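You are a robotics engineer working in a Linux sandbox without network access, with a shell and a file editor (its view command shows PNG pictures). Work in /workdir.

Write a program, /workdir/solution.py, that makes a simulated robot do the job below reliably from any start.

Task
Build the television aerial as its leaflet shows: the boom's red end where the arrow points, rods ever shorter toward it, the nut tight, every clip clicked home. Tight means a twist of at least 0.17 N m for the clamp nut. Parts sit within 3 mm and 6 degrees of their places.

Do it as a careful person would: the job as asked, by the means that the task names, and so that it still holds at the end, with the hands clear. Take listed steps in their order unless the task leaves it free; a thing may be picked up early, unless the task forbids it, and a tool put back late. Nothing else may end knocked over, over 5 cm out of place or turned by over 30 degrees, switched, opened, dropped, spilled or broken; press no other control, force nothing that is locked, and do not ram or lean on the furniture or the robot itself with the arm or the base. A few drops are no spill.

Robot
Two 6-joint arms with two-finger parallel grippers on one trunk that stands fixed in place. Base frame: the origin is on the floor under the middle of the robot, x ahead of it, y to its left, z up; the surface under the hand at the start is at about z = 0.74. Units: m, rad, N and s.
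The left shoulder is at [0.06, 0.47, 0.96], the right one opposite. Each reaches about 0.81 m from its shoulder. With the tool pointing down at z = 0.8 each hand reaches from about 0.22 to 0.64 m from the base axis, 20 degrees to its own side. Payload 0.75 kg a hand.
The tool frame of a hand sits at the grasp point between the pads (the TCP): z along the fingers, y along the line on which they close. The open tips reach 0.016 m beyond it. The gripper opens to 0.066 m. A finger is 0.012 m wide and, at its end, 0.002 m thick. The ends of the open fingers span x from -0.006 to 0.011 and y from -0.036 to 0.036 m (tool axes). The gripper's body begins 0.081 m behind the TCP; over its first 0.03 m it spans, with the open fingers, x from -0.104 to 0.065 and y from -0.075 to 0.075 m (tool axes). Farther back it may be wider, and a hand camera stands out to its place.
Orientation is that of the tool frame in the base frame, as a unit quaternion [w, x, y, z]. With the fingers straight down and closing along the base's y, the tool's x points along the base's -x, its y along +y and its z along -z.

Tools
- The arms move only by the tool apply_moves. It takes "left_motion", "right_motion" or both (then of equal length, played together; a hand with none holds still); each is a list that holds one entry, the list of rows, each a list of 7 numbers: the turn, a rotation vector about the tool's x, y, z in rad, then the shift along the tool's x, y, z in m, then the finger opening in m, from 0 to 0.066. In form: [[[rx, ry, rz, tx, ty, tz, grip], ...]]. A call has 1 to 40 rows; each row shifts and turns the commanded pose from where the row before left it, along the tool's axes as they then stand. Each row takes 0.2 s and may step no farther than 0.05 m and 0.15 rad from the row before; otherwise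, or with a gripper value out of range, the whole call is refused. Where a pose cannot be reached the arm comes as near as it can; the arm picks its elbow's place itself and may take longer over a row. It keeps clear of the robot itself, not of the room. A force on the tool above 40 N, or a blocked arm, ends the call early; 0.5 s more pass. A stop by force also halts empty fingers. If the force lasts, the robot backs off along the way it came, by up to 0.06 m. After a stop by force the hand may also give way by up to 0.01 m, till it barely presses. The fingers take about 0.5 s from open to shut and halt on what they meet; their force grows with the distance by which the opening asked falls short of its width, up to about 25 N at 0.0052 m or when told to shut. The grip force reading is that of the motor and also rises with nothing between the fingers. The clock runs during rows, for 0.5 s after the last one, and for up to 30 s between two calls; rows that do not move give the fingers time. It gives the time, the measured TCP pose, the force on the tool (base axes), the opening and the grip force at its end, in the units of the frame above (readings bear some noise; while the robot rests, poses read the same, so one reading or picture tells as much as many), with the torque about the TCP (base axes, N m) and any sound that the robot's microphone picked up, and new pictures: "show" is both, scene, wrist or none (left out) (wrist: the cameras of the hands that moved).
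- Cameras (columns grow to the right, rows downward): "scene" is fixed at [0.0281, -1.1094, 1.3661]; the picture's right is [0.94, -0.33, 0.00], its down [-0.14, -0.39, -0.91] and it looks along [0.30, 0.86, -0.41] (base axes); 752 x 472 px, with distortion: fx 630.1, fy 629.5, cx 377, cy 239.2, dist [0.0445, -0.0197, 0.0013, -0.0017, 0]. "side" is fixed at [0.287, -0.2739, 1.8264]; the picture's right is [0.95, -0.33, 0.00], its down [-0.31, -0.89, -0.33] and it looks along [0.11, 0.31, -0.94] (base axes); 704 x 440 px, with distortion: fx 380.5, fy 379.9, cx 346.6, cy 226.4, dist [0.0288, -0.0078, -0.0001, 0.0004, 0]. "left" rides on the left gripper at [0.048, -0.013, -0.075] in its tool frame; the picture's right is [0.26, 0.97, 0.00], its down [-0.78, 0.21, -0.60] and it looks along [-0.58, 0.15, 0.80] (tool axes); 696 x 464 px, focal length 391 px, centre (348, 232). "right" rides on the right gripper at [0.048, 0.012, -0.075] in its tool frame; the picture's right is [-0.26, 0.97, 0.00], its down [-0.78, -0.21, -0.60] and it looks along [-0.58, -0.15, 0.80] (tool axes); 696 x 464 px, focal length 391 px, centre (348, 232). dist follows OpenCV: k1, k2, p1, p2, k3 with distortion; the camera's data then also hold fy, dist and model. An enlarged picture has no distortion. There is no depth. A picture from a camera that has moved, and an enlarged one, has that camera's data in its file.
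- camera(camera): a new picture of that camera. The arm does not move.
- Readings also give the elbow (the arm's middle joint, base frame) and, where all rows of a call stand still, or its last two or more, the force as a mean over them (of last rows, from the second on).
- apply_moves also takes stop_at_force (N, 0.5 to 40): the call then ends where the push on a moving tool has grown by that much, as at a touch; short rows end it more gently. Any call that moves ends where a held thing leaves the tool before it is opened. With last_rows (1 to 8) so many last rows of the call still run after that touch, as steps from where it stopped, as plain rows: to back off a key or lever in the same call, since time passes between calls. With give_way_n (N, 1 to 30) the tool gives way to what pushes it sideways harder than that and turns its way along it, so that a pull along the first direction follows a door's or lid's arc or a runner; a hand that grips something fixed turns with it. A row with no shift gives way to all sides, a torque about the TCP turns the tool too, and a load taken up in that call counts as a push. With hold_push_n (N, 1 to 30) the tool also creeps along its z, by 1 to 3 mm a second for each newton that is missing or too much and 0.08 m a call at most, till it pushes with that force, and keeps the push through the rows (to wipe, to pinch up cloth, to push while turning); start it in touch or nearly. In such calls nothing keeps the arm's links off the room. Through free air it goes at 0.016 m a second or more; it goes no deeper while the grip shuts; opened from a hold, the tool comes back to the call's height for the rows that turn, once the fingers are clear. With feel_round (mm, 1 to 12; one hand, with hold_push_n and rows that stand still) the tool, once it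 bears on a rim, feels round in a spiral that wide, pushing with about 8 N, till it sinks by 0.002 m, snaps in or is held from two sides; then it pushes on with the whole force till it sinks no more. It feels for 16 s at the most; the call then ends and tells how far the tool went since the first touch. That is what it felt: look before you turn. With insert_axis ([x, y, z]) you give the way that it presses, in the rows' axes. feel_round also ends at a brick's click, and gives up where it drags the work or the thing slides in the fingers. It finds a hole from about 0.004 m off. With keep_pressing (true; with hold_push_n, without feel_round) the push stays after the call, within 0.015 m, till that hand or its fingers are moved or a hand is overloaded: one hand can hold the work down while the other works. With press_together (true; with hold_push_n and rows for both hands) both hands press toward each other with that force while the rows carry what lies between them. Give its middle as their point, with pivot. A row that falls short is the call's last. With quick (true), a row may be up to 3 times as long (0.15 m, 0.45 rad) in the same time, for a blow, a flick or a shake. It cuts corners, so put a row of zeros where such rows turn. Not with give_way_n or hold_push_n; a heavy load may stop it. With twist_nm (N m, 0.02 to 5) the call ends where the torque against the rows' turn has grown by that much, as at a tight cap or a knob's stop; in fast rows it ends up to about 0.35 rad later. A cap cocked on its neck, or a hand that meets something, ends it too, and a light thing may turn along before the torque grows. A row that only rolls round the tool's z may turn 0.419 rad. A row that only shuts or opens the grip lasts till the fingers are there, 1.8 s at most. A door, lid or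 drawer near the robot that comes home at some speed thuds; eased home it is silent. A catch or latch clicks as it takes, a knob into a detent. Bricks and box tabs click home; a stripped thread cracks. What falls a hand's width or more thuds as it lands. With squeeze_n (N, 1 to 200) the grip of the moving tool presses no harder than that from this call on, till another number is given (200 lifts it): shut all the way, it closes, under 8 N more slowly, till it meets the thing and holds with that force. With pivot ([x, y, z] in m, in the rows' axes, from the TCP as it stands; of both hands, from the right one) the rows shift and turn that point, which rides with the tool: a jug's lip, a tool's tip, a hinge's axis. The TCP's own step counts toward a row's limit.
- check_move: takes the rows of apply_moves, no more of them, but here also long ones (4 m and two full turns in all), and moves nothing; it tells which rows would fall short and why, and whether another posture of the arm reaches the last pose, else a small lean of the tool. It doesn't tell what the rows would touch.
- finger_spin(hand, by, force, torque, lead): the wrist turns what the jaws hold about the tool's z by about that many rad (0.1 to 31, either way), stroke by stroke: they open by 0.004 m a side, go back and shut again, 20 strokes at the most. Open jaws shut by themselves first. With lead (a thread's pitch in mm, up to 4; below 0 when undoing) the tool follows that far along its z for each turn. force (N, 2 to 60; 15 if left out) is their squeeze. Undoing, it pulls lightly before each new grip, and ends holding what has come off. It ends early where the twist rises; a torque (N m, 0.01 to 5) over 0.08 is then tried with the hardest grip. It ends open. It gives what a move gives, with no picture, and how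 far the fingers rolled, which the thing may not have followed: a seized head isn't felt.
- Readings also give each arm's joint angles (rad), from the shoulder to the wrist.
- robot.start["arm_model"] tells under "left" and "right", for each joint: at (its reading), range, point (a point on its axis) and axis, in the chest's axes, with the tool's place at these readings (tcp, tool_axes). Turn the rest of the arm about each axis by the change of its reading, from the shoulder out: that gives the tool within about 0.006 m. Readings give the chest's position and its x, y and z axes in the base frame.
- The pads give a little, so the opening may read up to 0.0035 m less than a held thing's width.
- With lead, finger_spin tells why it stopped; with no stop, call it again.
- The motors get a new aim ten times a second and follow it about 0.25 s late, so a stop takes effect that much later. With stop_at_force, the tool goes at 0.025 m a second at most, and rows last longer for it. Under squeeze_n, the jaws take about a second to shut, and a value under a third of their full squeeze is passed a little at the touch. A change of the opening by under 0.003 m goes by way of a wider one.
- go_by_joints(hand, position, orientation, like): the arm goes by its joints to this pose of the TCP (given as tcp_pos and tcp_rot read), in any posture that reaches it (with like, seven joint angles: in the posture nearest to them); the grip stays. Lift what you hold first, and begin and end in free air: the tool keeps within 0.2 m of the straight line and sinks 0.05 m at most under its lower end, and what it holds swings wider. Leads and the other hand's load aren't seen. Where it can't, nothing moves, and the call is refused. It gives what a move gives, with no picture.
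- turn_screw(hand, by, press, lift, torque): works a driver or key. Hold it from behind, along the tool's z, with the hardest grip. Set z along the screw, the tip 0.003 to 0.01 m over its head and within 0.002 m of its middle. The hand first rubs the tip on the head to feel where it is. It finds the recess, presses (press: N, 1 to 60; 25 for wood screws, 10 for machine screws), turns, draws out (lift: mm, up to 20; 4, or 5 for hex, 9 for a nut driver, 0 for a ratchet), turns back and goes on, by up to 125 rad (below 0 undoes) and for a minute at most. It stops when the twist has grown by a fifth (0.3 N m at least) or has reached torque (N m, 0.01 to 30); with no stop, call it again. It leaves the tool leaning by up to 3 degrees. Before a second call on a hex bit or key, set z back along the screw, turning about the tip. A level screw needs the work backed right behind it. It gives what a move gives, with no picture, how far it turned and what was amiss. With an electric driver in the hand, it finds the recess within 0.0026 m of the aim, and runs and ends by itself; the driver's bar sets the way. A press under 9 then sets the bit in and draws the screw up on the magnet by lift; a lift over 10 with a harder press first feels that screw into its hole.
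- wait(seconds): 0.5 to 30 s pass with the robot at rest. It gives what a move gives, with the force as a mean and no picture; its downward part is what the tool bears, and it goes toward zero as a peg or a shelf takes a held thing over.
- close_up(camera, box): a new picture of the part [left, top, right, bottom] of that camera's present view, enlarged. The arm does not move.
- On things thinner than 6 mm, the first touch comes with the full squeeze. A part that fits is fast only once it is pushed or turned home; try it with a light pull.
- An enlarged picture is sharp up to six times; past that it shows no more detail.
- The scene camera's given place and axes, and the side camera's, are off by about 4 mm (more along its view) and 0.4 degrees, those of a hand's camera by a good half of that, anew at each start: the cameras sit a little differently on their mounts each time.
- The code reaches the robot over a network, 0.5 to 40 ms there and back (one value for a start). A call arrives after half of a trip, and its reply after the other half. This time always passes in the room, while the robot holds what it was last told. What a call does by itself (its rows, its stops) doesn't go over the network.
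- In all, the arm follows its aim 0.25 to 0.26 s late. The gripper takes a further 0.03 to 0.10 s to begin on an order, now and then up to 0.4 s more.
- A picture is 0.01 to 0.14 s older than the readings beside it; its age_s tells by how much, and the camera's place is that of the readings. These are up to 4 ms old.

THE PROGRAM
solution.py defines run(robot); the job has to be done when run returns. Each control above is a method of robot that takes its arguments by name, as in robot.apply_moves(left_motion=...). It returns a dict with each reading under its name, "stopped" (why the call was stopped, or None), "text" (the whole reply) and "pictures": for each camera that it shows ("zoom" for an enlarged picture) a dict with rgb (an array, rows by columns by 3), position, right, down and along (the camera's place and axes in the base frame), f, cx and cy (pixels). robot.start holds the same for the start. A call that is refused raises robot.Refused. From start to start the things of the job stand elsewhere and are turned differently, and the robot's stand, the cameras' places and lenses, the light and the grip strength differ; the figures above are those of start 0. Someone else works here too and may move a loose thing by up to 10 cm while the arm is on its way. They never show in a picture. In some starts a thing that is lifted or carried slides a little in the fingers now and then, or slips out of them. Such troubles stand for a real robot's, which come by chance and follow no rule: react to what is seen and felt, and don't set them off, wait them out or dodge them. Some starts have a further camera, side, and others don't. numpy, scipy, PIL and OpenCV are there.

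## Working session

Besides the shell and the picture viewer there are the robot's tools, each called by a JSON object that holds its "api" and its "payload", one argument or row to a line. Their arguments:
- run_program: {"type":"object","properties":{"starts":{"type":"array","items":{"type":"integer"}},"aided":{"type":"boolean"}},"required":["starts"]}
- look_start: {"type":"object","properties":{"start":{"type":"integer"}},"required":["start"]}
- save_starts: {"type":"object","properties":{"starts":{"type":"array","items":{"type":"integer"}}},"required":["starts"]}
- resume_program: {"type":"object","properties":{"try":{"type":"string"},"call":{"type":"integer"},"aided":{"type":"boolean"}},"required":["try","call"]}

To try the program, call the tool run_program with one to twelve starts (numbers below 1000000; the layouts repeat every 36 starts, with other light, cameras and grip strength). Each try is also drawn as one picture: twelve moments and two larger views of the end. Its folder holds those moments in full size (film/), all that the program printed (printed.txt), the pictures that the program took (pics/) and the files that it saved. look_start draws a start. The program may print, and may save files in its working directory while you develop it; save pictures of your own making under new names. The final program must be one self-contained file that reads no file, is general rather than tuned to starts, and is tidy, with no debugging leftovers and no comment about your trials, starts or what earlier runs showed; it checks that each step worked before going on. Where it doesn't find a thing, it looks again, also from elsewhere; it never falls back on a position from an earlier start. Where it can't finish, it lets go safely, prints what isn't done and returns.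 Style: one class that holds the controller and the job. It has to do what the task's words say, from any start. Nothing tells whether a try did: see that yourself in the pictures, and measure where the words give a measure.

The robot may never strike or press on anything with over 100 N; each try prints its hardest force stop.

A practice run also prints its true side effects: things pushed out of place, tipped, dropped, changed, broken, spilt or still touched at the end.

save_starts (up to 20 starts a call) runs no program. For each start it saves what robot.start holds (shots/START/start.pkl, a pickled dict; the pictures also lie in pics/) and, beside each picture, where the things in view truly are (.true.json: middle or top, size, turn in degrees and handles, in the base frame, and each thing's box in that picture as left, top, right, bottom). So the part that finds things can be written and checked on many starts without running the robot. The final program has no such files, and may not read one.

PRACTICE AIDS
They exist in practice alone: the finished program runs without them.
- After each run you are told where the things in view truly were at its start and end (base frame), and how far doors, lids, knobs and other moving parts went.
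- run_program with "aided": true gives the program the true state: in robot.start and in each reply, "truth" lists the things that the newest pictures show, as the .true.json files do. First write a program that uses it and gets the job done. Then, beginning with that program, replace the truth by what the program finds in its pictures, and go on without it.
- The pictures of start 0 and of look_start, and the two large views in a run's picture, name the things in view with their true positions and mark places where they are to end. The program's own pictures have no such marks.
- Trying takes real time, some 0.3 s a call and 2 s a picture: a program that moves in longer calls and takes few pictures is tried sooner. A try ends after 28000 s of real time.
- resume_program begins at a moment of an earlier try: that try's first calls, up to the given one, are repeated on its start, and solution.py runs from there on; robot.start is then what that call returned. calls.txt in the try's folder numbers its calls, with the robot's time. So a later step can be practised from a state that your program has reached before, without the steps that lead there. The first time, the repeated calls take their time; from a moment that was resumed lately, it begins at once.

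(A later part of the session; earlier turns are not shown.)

{"api": "run_program", "payload": {
  "starts": [1,3,5,6,7,8,10,11,12,13,14,15]
}}

```text
start 1: the program ran to its end; ended at 20 s after 8 calls; force stops 0; side effects: none; picture: runs/018_start1/film.png
truly, at the start (base frame, m): aerial foot middle [0.458, 0.05, 0.784], turned -158.0 degrees; aerial boom middle [0.269, 0.067, 0.763], turned -91.0 degrees; washer middle [0.285, -0.278, 0.757], turned -90.0 degrees; balun board middle [0.384, -0.179, 0.754], turned -161.0 degrees; clamp nut middle [0.534, -0.146, 0.748], turned 114.0 degrees; gain knob middle [0.335, -0.178, 0.752], turned -166.0 degrees; brown director middle [0.664, 0.417, 0.75], turned -150.0 degrees; red director middle [0.449, 0.204, 0.75], turned -90.0 degrees; orange director middle [0.456, 0.29, 0.75], turned -111.0 degrees; yellow director middle [0.377, 0.238, 0.75], turned 90.0 degrees; green director middle [0.413, 0.411, 0.758], turned -73.0 degrees; blue director middle [0.289, 0.484, 0.754], turned 100.0 degrees; purple director middle [0.32, 0.471, 0.758], turned 9.0 degrees; grey director middle [0.43, 0.495, 0.75], turned -86.0 degrees; folded dipole middle [0.45, -0.278, 0.758], turned 0.0 degrees; dipole cover middle [0.455, -0.1, 0.75], turned 46.0 degrees
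truly, at the end (base frame, m): aerial foot middle [0.458, 0.05, 0.784], turned -158.0 degrees; aerial boom middle [0.269, 0.067, 0.763], turned -91.0 degrees; washer middle [0.285, -0.278, 0.757], turned -90.0 degrees; balun board middle [0.384, -0.179, 0.754], turned -161.0 degrees; clamp nut middle [0.534, -0.146, 0.748], turned 114.0 degrees; gain knob middle [0.335, -0.178, 0.752], turned -166.0 degrees; brown director middle [0.664, 0.417, 0.75], turned -150.0 degrees; red director middle [0.449, 0.204, 0.75], turned -90.0 degrees; orange director middle [0.456, 0.29, 0.75], turned -111.0 degrees; yellow director middle [0.377, 0.238, 0.75], turned 90.0 degrees; green director middle [0.413, 0.411, 0.758], turned -73.0 degrees; blue director middle [0.289, 0.484, 0.754], turned 100.0 degrees; purple director middle [0.32, 0.471, 0.758], turned 9.0 degrees; grey director middle [0.43, 0.495, 0.75], turned -86.0 degrees; folded dipole middle [0.45, -0.278, 0.758], turned 0.0 degrees; dipole cover middle [0.455, -0.1, 0.75], turned 46.0 degrees

start 3: the program ran to its end; ended at 20 s after 8 calls; force stops 0; side effects: none; picture: runs/018_start3/film.png
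truly, at the start (base frame, m): aerial foot middle [0.487, -0.081, 0.784], turned -86.0 degrees; aerial boom middle [0.378, -0.038, 0.752], turned 90.0 degrees; balun board middle [0.481, -0.265, 0.748], turned 34.0 degrees; clamp nut middle [0.563, -0.297, 0.748], turned -33.0 degrees; gain knob middle [0.401, -0.474, 0.756], turned 10.0 degrees; brown director middle [0.468, 0.259, 0.758], turned -2.0 degrees; red director middle [0.348, 0.264, 0.758], turned -2.0 degrees; orange director middle [0.556, 0.12, 0.75], turned -4.0 degrees; yellow director middle [0.268, 0.267, 0.758], turned -2.0 degrees; green director middle [0.554, 0.324, 0.758], turned 93.0 degrees; blue director middle [0.623, 0.012, 0.75], turned 161.0 degrees; purple director middle [0.308, 0.265, 0.758], turned -2.0 degrees; grey director middle [0.464, 0.083, 0.75], turned 24.0 degrees; folded dipole middle [0.45, -0.428, 0.758], turned 0.0 degrees; dipole cover middle [0.372, -0.544, 0.755], turned 53.0 degrees; reflector bracket middle [0.54, -0.209, 0.775], turned -170.0 degrees
truly, at the end (base frame, m): aerial foot middle [0.487, -0.081, 0.784], turned -86.0 degrees; aerial boom middle [0.378, -0.038, 0.752], turned 90.0 degrees; balun board middle [0.481, -0.265, 0.748], turned 34.0 degrees; clamp nut middle [0.563, -0.297, 0.748], turned -33.0 degrees; gain knob middle [0.401, -0.474, 0.756], turned 10.0 degrees; brown director middle [0.468, 0.259, 0.758], turned -2.0 degrees; red director middle [0.348, 0.264, 0.758], turned -2.0 degrees; orange director middle [0.556, 0.12, 0.75], turned -4.0 degrees; yellow director middle [0.268, 0.267, 0.758], turned -2.0 degrees; green director middle [0.554, 0.324, 0.758], turned 93.0 degrees; blue director middle [0.623, 0.012, 0.75],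 turned 161.0 degrees; purple director middle [0.308, 0.265, 0.758], turned -2.0 degrees; grey director middle [0.464, 0.083, 0.75], turned 24.0 degrees; folded dipole middle [0.45, -0.428, 0.758], turned 0.0 degrees; dipole cover middle [0.372, -0.544, 0.755], turned 53.0 degrees; reflector bracket middle [0.54, -0.209, 0.775], turned -170.0 degrees

start 5: the program ran to its end; ended at 20 s after 8 calls; force stops 0; side effects: none; picture: runs/018_start5/film.png
truly, at the start (base frame, m): aerial foot middle [0.519, 0.008, 0.784], turned -85.0 degrees; aerial boom middle [0.317, -0.001, 0.763], turned -86.0 degrees; washer middle [0.335, -0.328, 0.757], turned -90.0 degrees; balun board middle [0.503, -0.38, 0.756], turned -137.0 degrees; clamp nut middle [0.373, -0.436, 0.75], turned -3.0 degrees; gain knob middle [0.401, -0.054, 0.748], turned -62.0 degrees; brown director middle [0.52, 0.348, 0.758], turned 0.0 degrees; red director middle [0.4, 0.348, 0.758], turned 0.0 degrees; orange director middle [0.702, 0.391, 0.75], turned 156.0 degrees; yellow director middle [0.356, 0.317, 0.758], turned -174.0 degrees; green director middle [0.48, 0.348, 0.758], turned 0.0 degrees; blue director middle [0.612, 0.226, 0.75], turned 101.0 degrees; purple director middle [0.458, 0.208, 0.75], turned 106.0 degrees; grey director middle [0.44, 0.348, 0.758], turned 0.0 degrees; folded dipole middle [0.598, -0.156, 0.75], turned 77.0 degrees; dipole cover middle [0.413, -0.181, 0.75], turned 116.0 degrees
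truly, at the end (base frame, m): aerial foot middle [0.519, 0.008, 0.784], turned -85.0 degrees; aerial boom middle [0.317, -0.001, 0.763], turned -86.0 degrees; balun board middle [0.503, -0.38, 0.756], turned -137.0 degrees; clamp nut middle [0.373, -0.436, 0.75], turned -3.0 degrees; gain knob middle [0.401, -0.054, 0.748], turned -62.0 degrees; brown director middle [0.52, 0.348, 0.758], turned 0.0 degrees; red director middle [0.4, 0.348, 0.758], turned 0.0 degrees; orange director middle [0.702, 0.391, 0.75], turned 156.0 degrees; yellow director middle [0.356, 0.317, 0.758], turned -174.0 degrees; green director middle [0.48, 0.348, 0.758], turned 0.0 degrees; blue director middle [0.612, 0.226, 0.75], turned 101.0 degrees; purple director middle [0.458, 0.208, 0.75], turned 106.0 degrees; grey director middle [0.44, 0.348, 0.758], turned 0.0 degrees; folded dipole middle [0.598, -0.156, 0.75], turned 77.0 degrees; dipole cover middle [0.413, -0.181, 0.75], turned 116.0 degrees; reflector bracket middle [0.324, -0.375, 0.783], turned -71.0 degrees

start 6: the program ran to its end; ended at 20 s after 8 calls; force stops 0; side effects: none; picture: runs/018_start6/film.png
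truly, at the start (base frame, m): aerial foot middle [0.543, -0.106, 0.784], turned -22.0 degrees; aerial boom middle [0.313, -0.094, 0.763], turned -85.0 degrees; balun board middle [0.387, -0.535, 0.752], turned -22.0 degrees; clamp nut middle [0.396, -0.305, 0.748], turned -106.0 degrees; gain knob middle [0.466, -0.344, 0.756], turned -40.0 degrees; brown director middle [0.394, 0.153, 0.756], turned 8.0 degrees; red director middle [0.357, 0.355, 0.746], turned -81.0 degrees; orange director middle [0.576, 0.23, 0.758], turned -21.0 degrees; yellow director middle [0.524, 0.087, 0.75], turned 119.0 degrees; green director middle [0.685, 0.193, 0.75], turned -94.0 degrees; blue director middle [0.494, 0.306, 0.758], turned 24.0 degrees; purple director middle [0.647, 0.29, 0.746], turned 171.0 degrees; grey director middle [0.444, 0.251, 0.758], turned 1.0 degrees; folded dipole middle [0.454, -0.543, 0.75], turned 9.0 degrees; dipole cover middle [0.461, -0.283, 0.75], turned 171.0 degrees; reflector bracket middle [0.54, -0.235, 0.775], turned 149.0 degrees
truly, at the end (base frame, m): aerial foot middle [0.543, -0.106, 0.784], turned -22.0 degrees; aerial boom middle [0.313, -0.094, 0.763], turned -85.0 degrees; balun board middle [0.387, -0.535, 0.752], turned -22.0 degrees; clamp nut middle [0.396, -0.305, 0.748], turned -106.0 degrees; gain knob middle [0.466, -0.344, 0.756], turned -40.0 degrees; brown director middle [0.394, 0.153, 0.756], turned 8.0 degrees; red director middle [0.357, 0.355, 0.746], turned -81.0 degrees; orange director middle [0.576, 0.23, 0.758], turned -21.0 degrees; yellow director middle [0.524, 0.087, 0.75], turned 119.0 degrees; green director middle [0.685, 0.193, 0.75], turned -94.0 degrees; blue director middle [0.494, 0.306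, 0.758], turned 24.0 degrees; purple director middle [0.647, 0.29, 0.746], turned 171.0 degrees; grey director middle [0.444, 0.251, 0.758], turned 1.0 degrees; folded dipole middle [0.454, -0.543, 0.75], turned 9.0 degrees; dipole cover middle [0.461, -0.283, 0.75], turned 171.0 degrees; reflector bracket middle [0.54, -0.235, 0.775], turned 149.0 degrees

start 7: the program ran to its end; ended at 21 s after 8 calls; force stops 0; side effects: none; picture: runs/018_start7/film.png
truly, at the start (base frame, m): aerial foot middle [0.562, 0.075, 0.784], turned 44.0 degrees; aerial boom middle [0.318, 0.108, 0.763], turned -91.0 degrees; washer middle [0.335, -0.228, 0.757], turned -90.0 degrees; balun board middle [0.387, 0.039, 0.748], turned -119.0 degrees; clamp nut middle [0.566, -0.102, 0.748], turned 33.0 degrees; gain knob middle [0.422, -0.043, 0.748], turned 154.0 degrees; brown director middle [0.695, 0.467, 0.75], turned 171.0 degrees; red director middle [0.484, 0.382, 0.758], turned 174.0 degrees; orange director middle [0.61, 0.294, 0.75], turned 143.0 degrees; yellow director middle [0.298, 0.543, 0.756], turned -167.0 degrees; green director middle [0.468, 0.234, 0.75], turned 87.0 degrees; blue director middle [0.611, 0.511, 0.758], turned 168.0 degrees; purple director middle [0.374, 0.425, 0.758], turned -110.0 degrees; grey director middle [0.441, 0.548, 0.751], turned 117.0 degrees; folded dipole middle [0.5, -0.228, 0.758], turned 0.0 degrees; dipole cover middle [0.442, -0.337, 0.755], turned 7.0 degrees
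truly, at the end (base frame, m): aerial foot middle [0.562, 0.075, 0.784], turned 44.0 degrees; aerial boom middle [0.318, 0.108, 0.763], turned -91.0 degrees; balun board middle [0.387, 0.039, 0.748], turned -119.0 degrees; clamp nut middle [0.566, -0.102, 0.748], turned 33.0 degrees; gain knob middle [0.422, -0.043, 0.748], turned 154.0 degrees; brown director middle [0.695, 0.467, 0.75], turned 171.0 degrees; red director middle [0.484, 0.382, 0.758], turned 174.0 degrees; orange director middle [0.61, 0.294, 0.75], turned 143.0 degrees; yellow director middle [0.298, 0.543, 0.756], turned -167.0 degrees; green director middle [0.468, 0.234, 0.75], turned 87.0 degrees; blue director middle [0.611, 0.511, 0.758], turned 168.0 degrees; purple director middle [0.374, 0.425, 0.758], turned -110.0 degrees; grey director middle [0.441, 0.548, 0.751], turned 117.0 degrees; folded dipole middle [0.5, -0.228, 0.758], turned 0.0 degrees; dipole cover middle [0.442, -0.337, 0.755], turned 7.0 degrees; reflector bracket middle [0.303, -0.342, 0.775], turned -70.0 degrees

start 8: the program ran to its end; ended at 20 s after 8 calls; force stops 0; side effects: none; picture: runs/018_start8/film.png
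truly, at the start (base frame, m): aerial foot middle [0.573, -0.188, 0.784], turned 52.0 degrees; aerial boom middle [0.271, -0.075, 0.747], turned -91.0 degrees; washer middle [0.335, -0.478, 0.757], turned -90.0 degrees; balun board middle [0.671, -0.333, 0.748], turned 173.0 degrees; clamp nut middle [0.304, -0.377, 0.752], turned -3.0 degrees; gain knob middle [0.34, -0.576, 0.752], turned -12.0 degrees; brown director middle [0.519, 0.263, 0.758], turned 121.0 degrees; red director middle [0.388, 0.147, 0.758], turned -59.0 degrees; orange director middle [0.413, 0.009, 0.75], turned 26.0 degrees; yellow director middle [0.354, 0.285, 0.757], turned -166.0 degrees; green director middle [0.562, 0.039, 0.75], turned -166.0 degrees; blue director middle [0.701, 0.21, 0.75], turned 76.0 degrees; purple director middle [0.507, 0.037, 0.75], turned 11.0 degrees; grey director middle [0.637, 0.039, 0.75], turned -178.0 degrees; folded dipole middle [0.409, -0.33, 0.75], turned 173.0 degrees; dipole cover middle [0.488, -0.582, 0.756], turned 35.0 degrees
truly, at the end (base frame, m): aerial foot middle [0.573, -0.188, 0.784], turned 52.0 degrees; aerial boom middle [0.271, -0.075, 0.747], turned -91.0 degrees; washer middle [0.335, -0.478, 0.757], turned -90.0 degrees; balun board middle [0.671, -0.333, 0.748], turned 173.0 degrees; clamp nut middle [0.304, -0.377, 0.752], turned -3.0 degrees; gain knob middle [0.34, -0.576, 0.752], turned -12.0 degrees; brown director middle [0.519, 0.263, 0.758], turned 121.0 degrees; red director middle [0.388, 0.147, 0.758], turned -59.0 degrees; orange director middle [0.413, 0.009, 0.75], turned 26.0 degrees; yellow director middle [0.354, 0.285, 0.757], turned -166.0 degrees; green director middle [0.562, 0.039, 0.75], turned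 -166.0 degrees; blue director middle [0.701, 0.21, 0.75], turned 76.0 degrees; purple director middle [0.507, 0.037, 0.75], turned 11.0 degrees; grey director middle [0.637, 0.039, 0.75], turned -178.0 degrees; folded dipole middle [0.409, -0.33, 0.75], turned 173.0 degrees; dipole cover middle [0.488, -0.582, 0.756], turned 35.0 degrees

start 10: the program ran to its end; ended at 20 s after 8 calls; force stops 0; side effects: none; picture: runs/018_start10/film.png
truly, at the start (base frame, m): aerial foot middle [0.545, -0.074, 0.784], turned 3.0 degrees; aerial boom middle [0.361, -0.08, 0.757], turned -86.0 degrees; washer middle [0.335, -0.428, 0.757], turned -90.0 degrees; balun board middle [0.482, -0.197, 0.748], turned -44.0 degrees; clamp nut middle [0.456, -0.317, 0.748], turned 94.0 degrees; gain knob middle [0.444, -0.255, 0.748], turned 137.0 degrees; brown director middle [0.495, 0.075, 0.75], turned -139.0 degrees; red director middle [0.592, 0.239, 0.758], turned 1.0 degrees; orange director middle [0.712, 0.237, 0.75], turned 141.0 degrees; yellow director middle [0.318, 0.251, 0.758], turned -1.0 degrees; green director middle [0.478, 0.248, 0.758], turned -1.0 degrees; blue director middle [0.613, 0.35, 0.746], turned -86.0 degrees; purple director middle [0.352, 0.311, 0.758], turned 4.0 degrees; grey director middle [0.402, 0.31, 0.758], turned 17.0 degrees; folded dipole middle [0.5, -0.428, 0.758], turned 0.0 degrees; dipole cover middle [0.4, -0.535, 0.755], turned 5.0 degrees
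truly, at the end (base frame, m): aerial foot middle [0.545, -0.074, 0.784], turned 3.0 degrees; aerial boom middle [0.361, -0.08, 0.757], turned -86.0 degrees; washer middle [0.335, -0.428, 0.757], turned -90.0 degrees; balun board middle [0.482, -0.197, 0.748], turned -44.0 degrees; clamp nut middle [0.456, -0.317, 0.748], turned 94.0 degrees; gain knob middle [0.444, -0.255, 0.748], turned 137.0 degrees; brown director middle [0.495, 0.075, 0.75], turned -139.0 degrees; red director middle [0.592, 0.239, 0.758], turned 1.0 degrees; orange director middle [0.712, 0.237, 0.75], turned 141.0 degrees; yellow director middle [0.318, 0.251, 0.758], turned -1.0 degrees; green director middle [0.478, 0.248, 0.758], turned -1.0 degrees; blue director middle [0.613, 0.35, 0.746], turned -86.0 degrees; purple director middle [0.352, 0.311, 0.758], turned 4.0 degrees; grey director middle [0.402, 0.31, 0.758], turned 17.0 degrees; folded dipole middle [0.5, -0.428, 0.758], turned 0.0 degrees; dipole cover middle [0.4, -0.535, 0.755], turned 5.0 degrees

start 11: the program ran to its end; ended at 20 s after 8 calls; force stops 0; side effects: none; picture: runs/018_start11/film.png
truly, at the start (base frame, m): aerial foot middle [0.603, -0.095, 0.784], turned -86.0 degrees; aerial boom middle [0.279, -0.014, 0.747], turned 92.0 degrees; washer middle [0.335, -0.328, 0.757], turned -90.0 degrees; balun board middle [0.381, -0.319, 0.756], turned 75.0 degrees; clamp nut middle [0.415, -0.178, 0.748], turned -11.0 degrees; gain knob middle [0.296, -0.433, 0.748], turned 46.0 degrees; brown director middle [0.615, 0.378, 0.758], turned 95.0 degrees; red director middle [0.595, 0.176, 0.75], turned -178.0 degrees; orange director middle [0.711, 0.291, 0.75], turned -43.0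 degrees; yellow director middle [0.32, 0.348, 0.758], turned 0.0 degrees; green director middle [0.448, 0.447, 0.756], turned -19.0 degrees; blue director middle [0.477, 0.292, 0.758], turned -2.0 degrees; purple director middle [0.36, 0.348, 0.758], turned 0.0 degrees; grey director middle [0.395, 0.144, 0.75], turned -12.0 degrees; folded dipole middle [0.5, -0.328, 0.758], turned 0.0 degrees; dipole cover middle [0.359, -0.26, 0.758], turned -70.0 degrees
truly, at the end (base frame, m): aerial foot middle [0.603, -0.095, 0.784], turned -86.0 degrees; aerial boom middle [0.279, -0.014, 0.747], turned 92.0 degrees; washer middle [0.335, -0.328, 0.757], turned -90.0 degrees; balun board middle [0.381, -0.319, 0.756], turned 75.0 degrees; clamp nut middle [0.415, -0.178, 0.748], turned -11.0 degrees; gain knob middle [0.296, -0.433, 0.748], turned 46.0 degrees; brown director middle [0.615, 0.378, 0.758], turned 95.0 degrees; red director middle [0.595, 0.176, 0.75], turned -178.0 degrees; orange director middle [0.711, 0.291, 0.75], turned -43.0 degrees; yellow director middle [0.32, 0.348, 0.758], turned 0.0 degrees; green director middle [0.448, 0.447, 0.756], turned -19.0 degrees; blue director middle [0.477, 0.292, 0.758], turned -2.0 degrees; purple director middle [0.36, 0.348, 0.758], turned 0.0 degrees; grey director middle [0.395, 0.144, 0.75], turned -12.0 degrees; folded dipole middle [0.5, -0.328, 0.758], turned 0.0 degrees; dipole cover middle [0.359, -0.26, 0.758], turned -70.0 degrees

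start 12: the program ran to its end; ended at 20 s after 8 calls; force stops 0; side effects: none; picture: runs/018_start12/film.png
truly, at the start (base frame, m): aerial foot middle [0.58, -0.104, 0.784], turned -40.0 degrees; aerial boom middle [0.38, 0.006, 0.747], turned -92.0 degrees; washer middle [0.336, -0.321, 0.757], turned -90.0 degrees; balun board middle [0.43, -0.064, 0.748], turned -78.0 degrees; clamp nut middle [0.333, -0.216, 0.75], turned -177.0 degrees; gain knob middle [0.297, -0.38, 0.756], turned -62.0 degrees; brown director middle [0.457, 0.417, 0.758], turned -170.0 degrees; red director middle [0.35, 0.433, 0.758], turned 93.0 degrees; orange director middle [0.647, 0.303, 0.75], turned -137.0 degrees; yellow director middle [0.321, 0.326, 0.758], turned -177.0 degrees; green director middle [0.614, 0.064, 0.75], turned 102.0 degrees; blue director middle [0.428, 0.189, 0.75], turned 10.0 degrees; purple director middle [0.36, 0.348, 0.758], turned 0.0 degrees; grey director middle [0.614, 0.198, 0.75], turned -95.0 degrees; folded dipole middle [0.501, -0.321, 0.758], turned 0.0 degrees; dipole cover middle [0.362, -0.391, 0.758], turned 87.0 degrees
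truly, at the end (base frame, m): aerial foot middle [0.58, -0.104, 0.784], turned -40.0 degrees; aerial boom middle [0.38, 0.006, 0.747], turned -92.0 degrees; washer middle [0.336, -0.321, 0.757], turned -90.0 degrees; balun board middle [0.43, -0.064, 0.748], turned -78.0 degrees; clamp nut middle [0.333, -0.216, 0.75], turned -177.0 degrees; gain knob middle [0.297, -0.38, 0.756], turned -62.0 degrees; brown director middle [0.457, 0.417, 0.758], turned -170.0 degrees; red director middle [0.35, 0.433, 0.758], turned 93.0 degrees; orange director middle [0.647, 0.303, 0.75], turned -137.0 degrees; yellow director middle [0.321, 0.326, 0.758], turned -177.0 degrees; green director middle [0.614, 0.064, 0.75], turned 102.0 degrees; blue director middle [0.428, 0.189, 0.75], turned 10.0 degrees; purple director middle [0.36, 0.348, 0.758], turned 0.0 degrees; grey director middle [0.614, 0.198, 0.75], turned -95.0 degrees; folded dipole middle [0.501, -0.321, 0.758], turned 0.0 degrees; dipole cover middle [0.362, -0.391, 0.758], turned 87.0 degrees

start 13: the program ran to its end; ended at 21 s after 8 calls; force stops 0; side effects: none; picture: runs/018_start13/film.png
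truly, at the start (base frame, m): aerial foot middle [0.546, 0.005, 0.784], turned 136.0 degrees; aerial boom middle [0.33, -0.043, 0.763], turned -90.0 degrees; washer middle [0.335, -0.378, 0.757], turned -90.0 degrees; balun board middle [0.288, -0.339, 0.754], turned 178.0 degrees; clamp nut middle [0.397, -0.247, 0.748], turned 99.0 degrees; gain knob middle [0.612, -0.499, 0.748], turned -167.0 degrees; brown director middle [0.569, 0.157, 0.75], turned -95.0 degrees; red director middle [0.4, 0.298, 0.758], turned 0.0 degrees; orange director middle [0.565, 0.36, 0.758], turned 61.0 degrees; yellow director middle [0.32, 0.298, 0.758], turned 0.0 degrees; green director middle [0.48, 0.298, 0.758], turned 0.0 degrees; blue director middle [0.709, 0.211, 0.75], turned -76.0 degrees; purple director middle [0.364, 0.235, 0.758], turned -8.0 degrees; grey director middle [0.44, 0.298, 0.758], turned 0.0 degrees; folded dipole middle [0.524, -0.35, 0.758], turned 175.0 degrees; dipole cover middle [0.325, -0.496, 0.75], turned -176.0 degrees
truly, at the end (base frame, m): aerial foot middle [0.546, 0.005, 0.784], turned 136.0 degrees; aerial boom middle [0.33, -0.043, 0.763], turned -90.0 degrees; washer middle [0.335, -0.378, 0.757], turned -90.0 degrees; balun board middle [0.288, -0.339, 0.754], turned 178.0 degrees; clamp nut middle [0.397, -0.247, 0.748], turned 99.0 degrees; gain knob middle [0.612, -0.499, 0.748], turned -167.0 degrees; brown director middle [0.569, 0.157, 0.75], turned -95.0 degrees; red director middle [0.4, 0.298, 0.758], turned 0.0 degrees; orange director middle [0.565, 0.36, 0.758], turned 61.0 degrees; yellow director middle [0.32, 0.298, 0.758], turned 0.0 degrees; green director middle [0.48, 0.298, 0.758], turned 0.0 degrees; blue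 director middle [0.709, 0.211, 0.75], turned -76.0 degrees; purple director middle [0.364, 0.235, 0.758], turned -8.0 degrees; grey director middle [0.44, 0.298, 0.758], turned 0.0 degrees; folded dipole middle [0.524, -0.35, 0.758], turned 175.0 degrees; dipole cover middle [0.325, -0.496, 0.75], turned -176.0 degrees

start 14: the program ran to its end; ended at 21 s after 8 calls; force stops 0; side effects: none; picture: runs/018_start14/film.png
truly, at the start (base frame, m): aerial foot middle [0.57, 0.129, 0.784], turned 3.0 degrees; aerial boom middle [0.392, 0.093, 0.747], turned -99.0 degrees; washer middle [0.335, -0.228, 0.757], turned -90.0 degrees; balun board middle [0.424, -0.279, 0.756], turned 142.0 degrees; clamp nut middle [0.452, -0.106, 0.748], turned -29.0 degrees; gain knob middle [0.452, -0.048, 0.748], turned 163.0 degrees; brown director middle [0.545, 0.297, 0.75], turned -171.0 degrees; red director middle [0.4, 0.448, 0.758], turned 0.0 degrees; orange director middle [0.703, 0.445, 0.75], turned -115.0 degrees; yellow director middle [0.32, 0.448, 0.758], turned 0.0 degrees; green director middle [0.526, 0.526, 0.758], turned -79.0 degrees; blue director middle [0.636, 0.263, 0.75], turned 41.0 degrees; purple director middle [0.36, 0.448, 0.758], turned 0.0 degrees; grey director middle [0.42, 0.338, 0.75], turned -92.0 degrees; folded dipole middle [0.522, -0.259, 0.758], turned -154.0 degrees; dipole cover middle [0.53, -0.008, 0.75], turned 170.0 degrees
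truly, at the end (base frame, m): aerial foot middle [0.57, 0.129, 0.784], turned 3.0 degrees; aerial boom middle [0.392, 0.093, 0.747], turned -99.0 degrees; washer middle [0.335, -0.228, 0.757], turned -90.0 degrees; balun board middle [0.424, -0.279, 0.756], turned 142.0 degrees; clamp nut middle [0.452, -0.106, 0.748], turned -29.0 degrees; gain knob middle [0.452, -0.048, 0.748], turned 163.0 degrees; brown director middle [0.545, 0.297, 0.75], turned -171.0 degrees; red director middle [0.4, 0.448, 0.758], turned 0.0 degrees; orange director middle [0.703, 0.445, 0.75], turned -115.0 degrees; yellow director middle [0.32, 0.448, 0.758], turned 0.0 degrees; green director middle [0.526, 0.526, 0.758], turned -79.0 degrees; blue director middle [0.636, 0.263, 0.75], turned 41.0 degrees; purple director middle [0.36, 0.448, 0.758], turned 0.0 degrees; grey director middle [0.42, 0.338, 0.75], turned -92.0 degrees; folded dipole middle [0.522, -0.259, 0.758], turned -154.0 degrees; dipole cover middle [0.53, -0.008, 0.75], turned 170.0 degrees

start 15: the program ran to its end; ended at 21 s after 8 calls; force stops 0; side effects: none; picture: runs/018_start15/film.png
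truly, at the start (base frame, m): aerial foot middle [0.546, -0.011, 0.784], turned -69.0 degrees; aerial boom middle [0.368, -0.024, 0.751], turned 88.0 degrees; washer middle [0.341, -0.335, 0.757], turned -89.0 degrees; balun board middle [0.379, -0.313, 0.756], turned -14.0 degrees; clamp nut middle [0.413, 0.004, 0.748], turned 24.0 degrees; gain knob middle [0.578, -0.191, 0.748], turned -169.0 degrees; brown director middle [0.362, 0.446, 0.75], turned -90.0 degrees; red director middle [0.4, 0.348, 0.758], turned 0.0 degrees; orange director middle [0.692, 0.242, 0.75], turned -86.0 degrees; yellow director middle [0.32, 0.348, 0.758], turned 0.0 degrees; green director middle [0.371, 0.351, 0.758], turned 179.0 degrees; blue director middle [0.695, 0.326, 0.75], turned 125.0 degrees; purple director middle [0.509, 0.368, 0.758], turned -1.0 degrees; grey director middle [0.463, 0.205, 0.75], turned -93.0 degrees; folded dipole middle [0.518, -0.345, 0.758], turned 3.0 degrees; dipole cover middle [0.397, -0.42, 0.758], turned 39.0 degrees
truly, at the end (base frame, m): aerial foot middle [0.546, -0.011, 0.784], turned -69.0 degrees; aerial boom middle [0.368, -0.024, 0.751], turned 88.0 degrees; washer middle [0.341, -0.335, 0.757], turned -89.0 degrees; balun board middle [0.379, -0.313, 0.756], turned -14.0 degrees; clamp nut middle [0.413, 0.004, 0.748], turned 24.0 degrees; gain knob middle [0.578, -0.191, 0.748], turned -169.0 degrees; brown director middle [0.362, 0.446, 0.75], turned -90.0 degrees; red director middle [0.4, 0.348, 0.758], turned 0.0 degrees; orange director middle [0.692, 0.242, 0.75], turned -86.0 degrees; yellow director middle [0.32, 0.348, 0.758], turned 0.0 degrees; green director middle [0.371, 0.351, 0.758], turned 179.0 degrees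; blue director middle [0.695, 0.326, 0.75], turned 125.0 degrees; purple director middle [0.509, 0.368, 0.758], turned -1.0 degrees; grey director middle [0.463, 0.205, 0.75], turned -93.0 degrees; folded dipole middle [0.518, -0.345, 0.758], turned 3.0 degrees; dipole cover middle [0.397, -0.42, 0.758], turned 39.0 degrees
```

```bash
cd /workdir; grep -h calibrated runs/018*/log.txt | cut -c1-60 | tr '\n' ' '; ls -d runs/01[89]* runs/02* | tr '\n' ' '
```

```text
[20.4 c9] calibrated 491 0.36 [19.9 c9] calibrated 558 0.201 [20.2 c9] calibrated 544 0.183 [20.3 c9] calibrated 557 0.225 [20.7 c9] calibrated 602 0.261 [20.8 c9] calibrated 468 0.323 [20.5 c9] calibrated 654 0.238 [19.9 c9] calibrated 554 0.311 [20.3 c9] calibrated 435 0.281 [20.0 c9] calibrated 479 0.269 [20.9 c9] calibrated 591 0.284 [20.0 c9] calibrated 438 0.407 runs/018_start1 runs/018_start10 runs/018_start11 runs/018_start12 runs/018_start13 runs/018_start14 runs/018_start15 runs/018_start3 runs/018_start5 runs/018_start6 runs/018_start7 runs/018_start8 ls: cannot access 'runs/02*': No such file or directory
```

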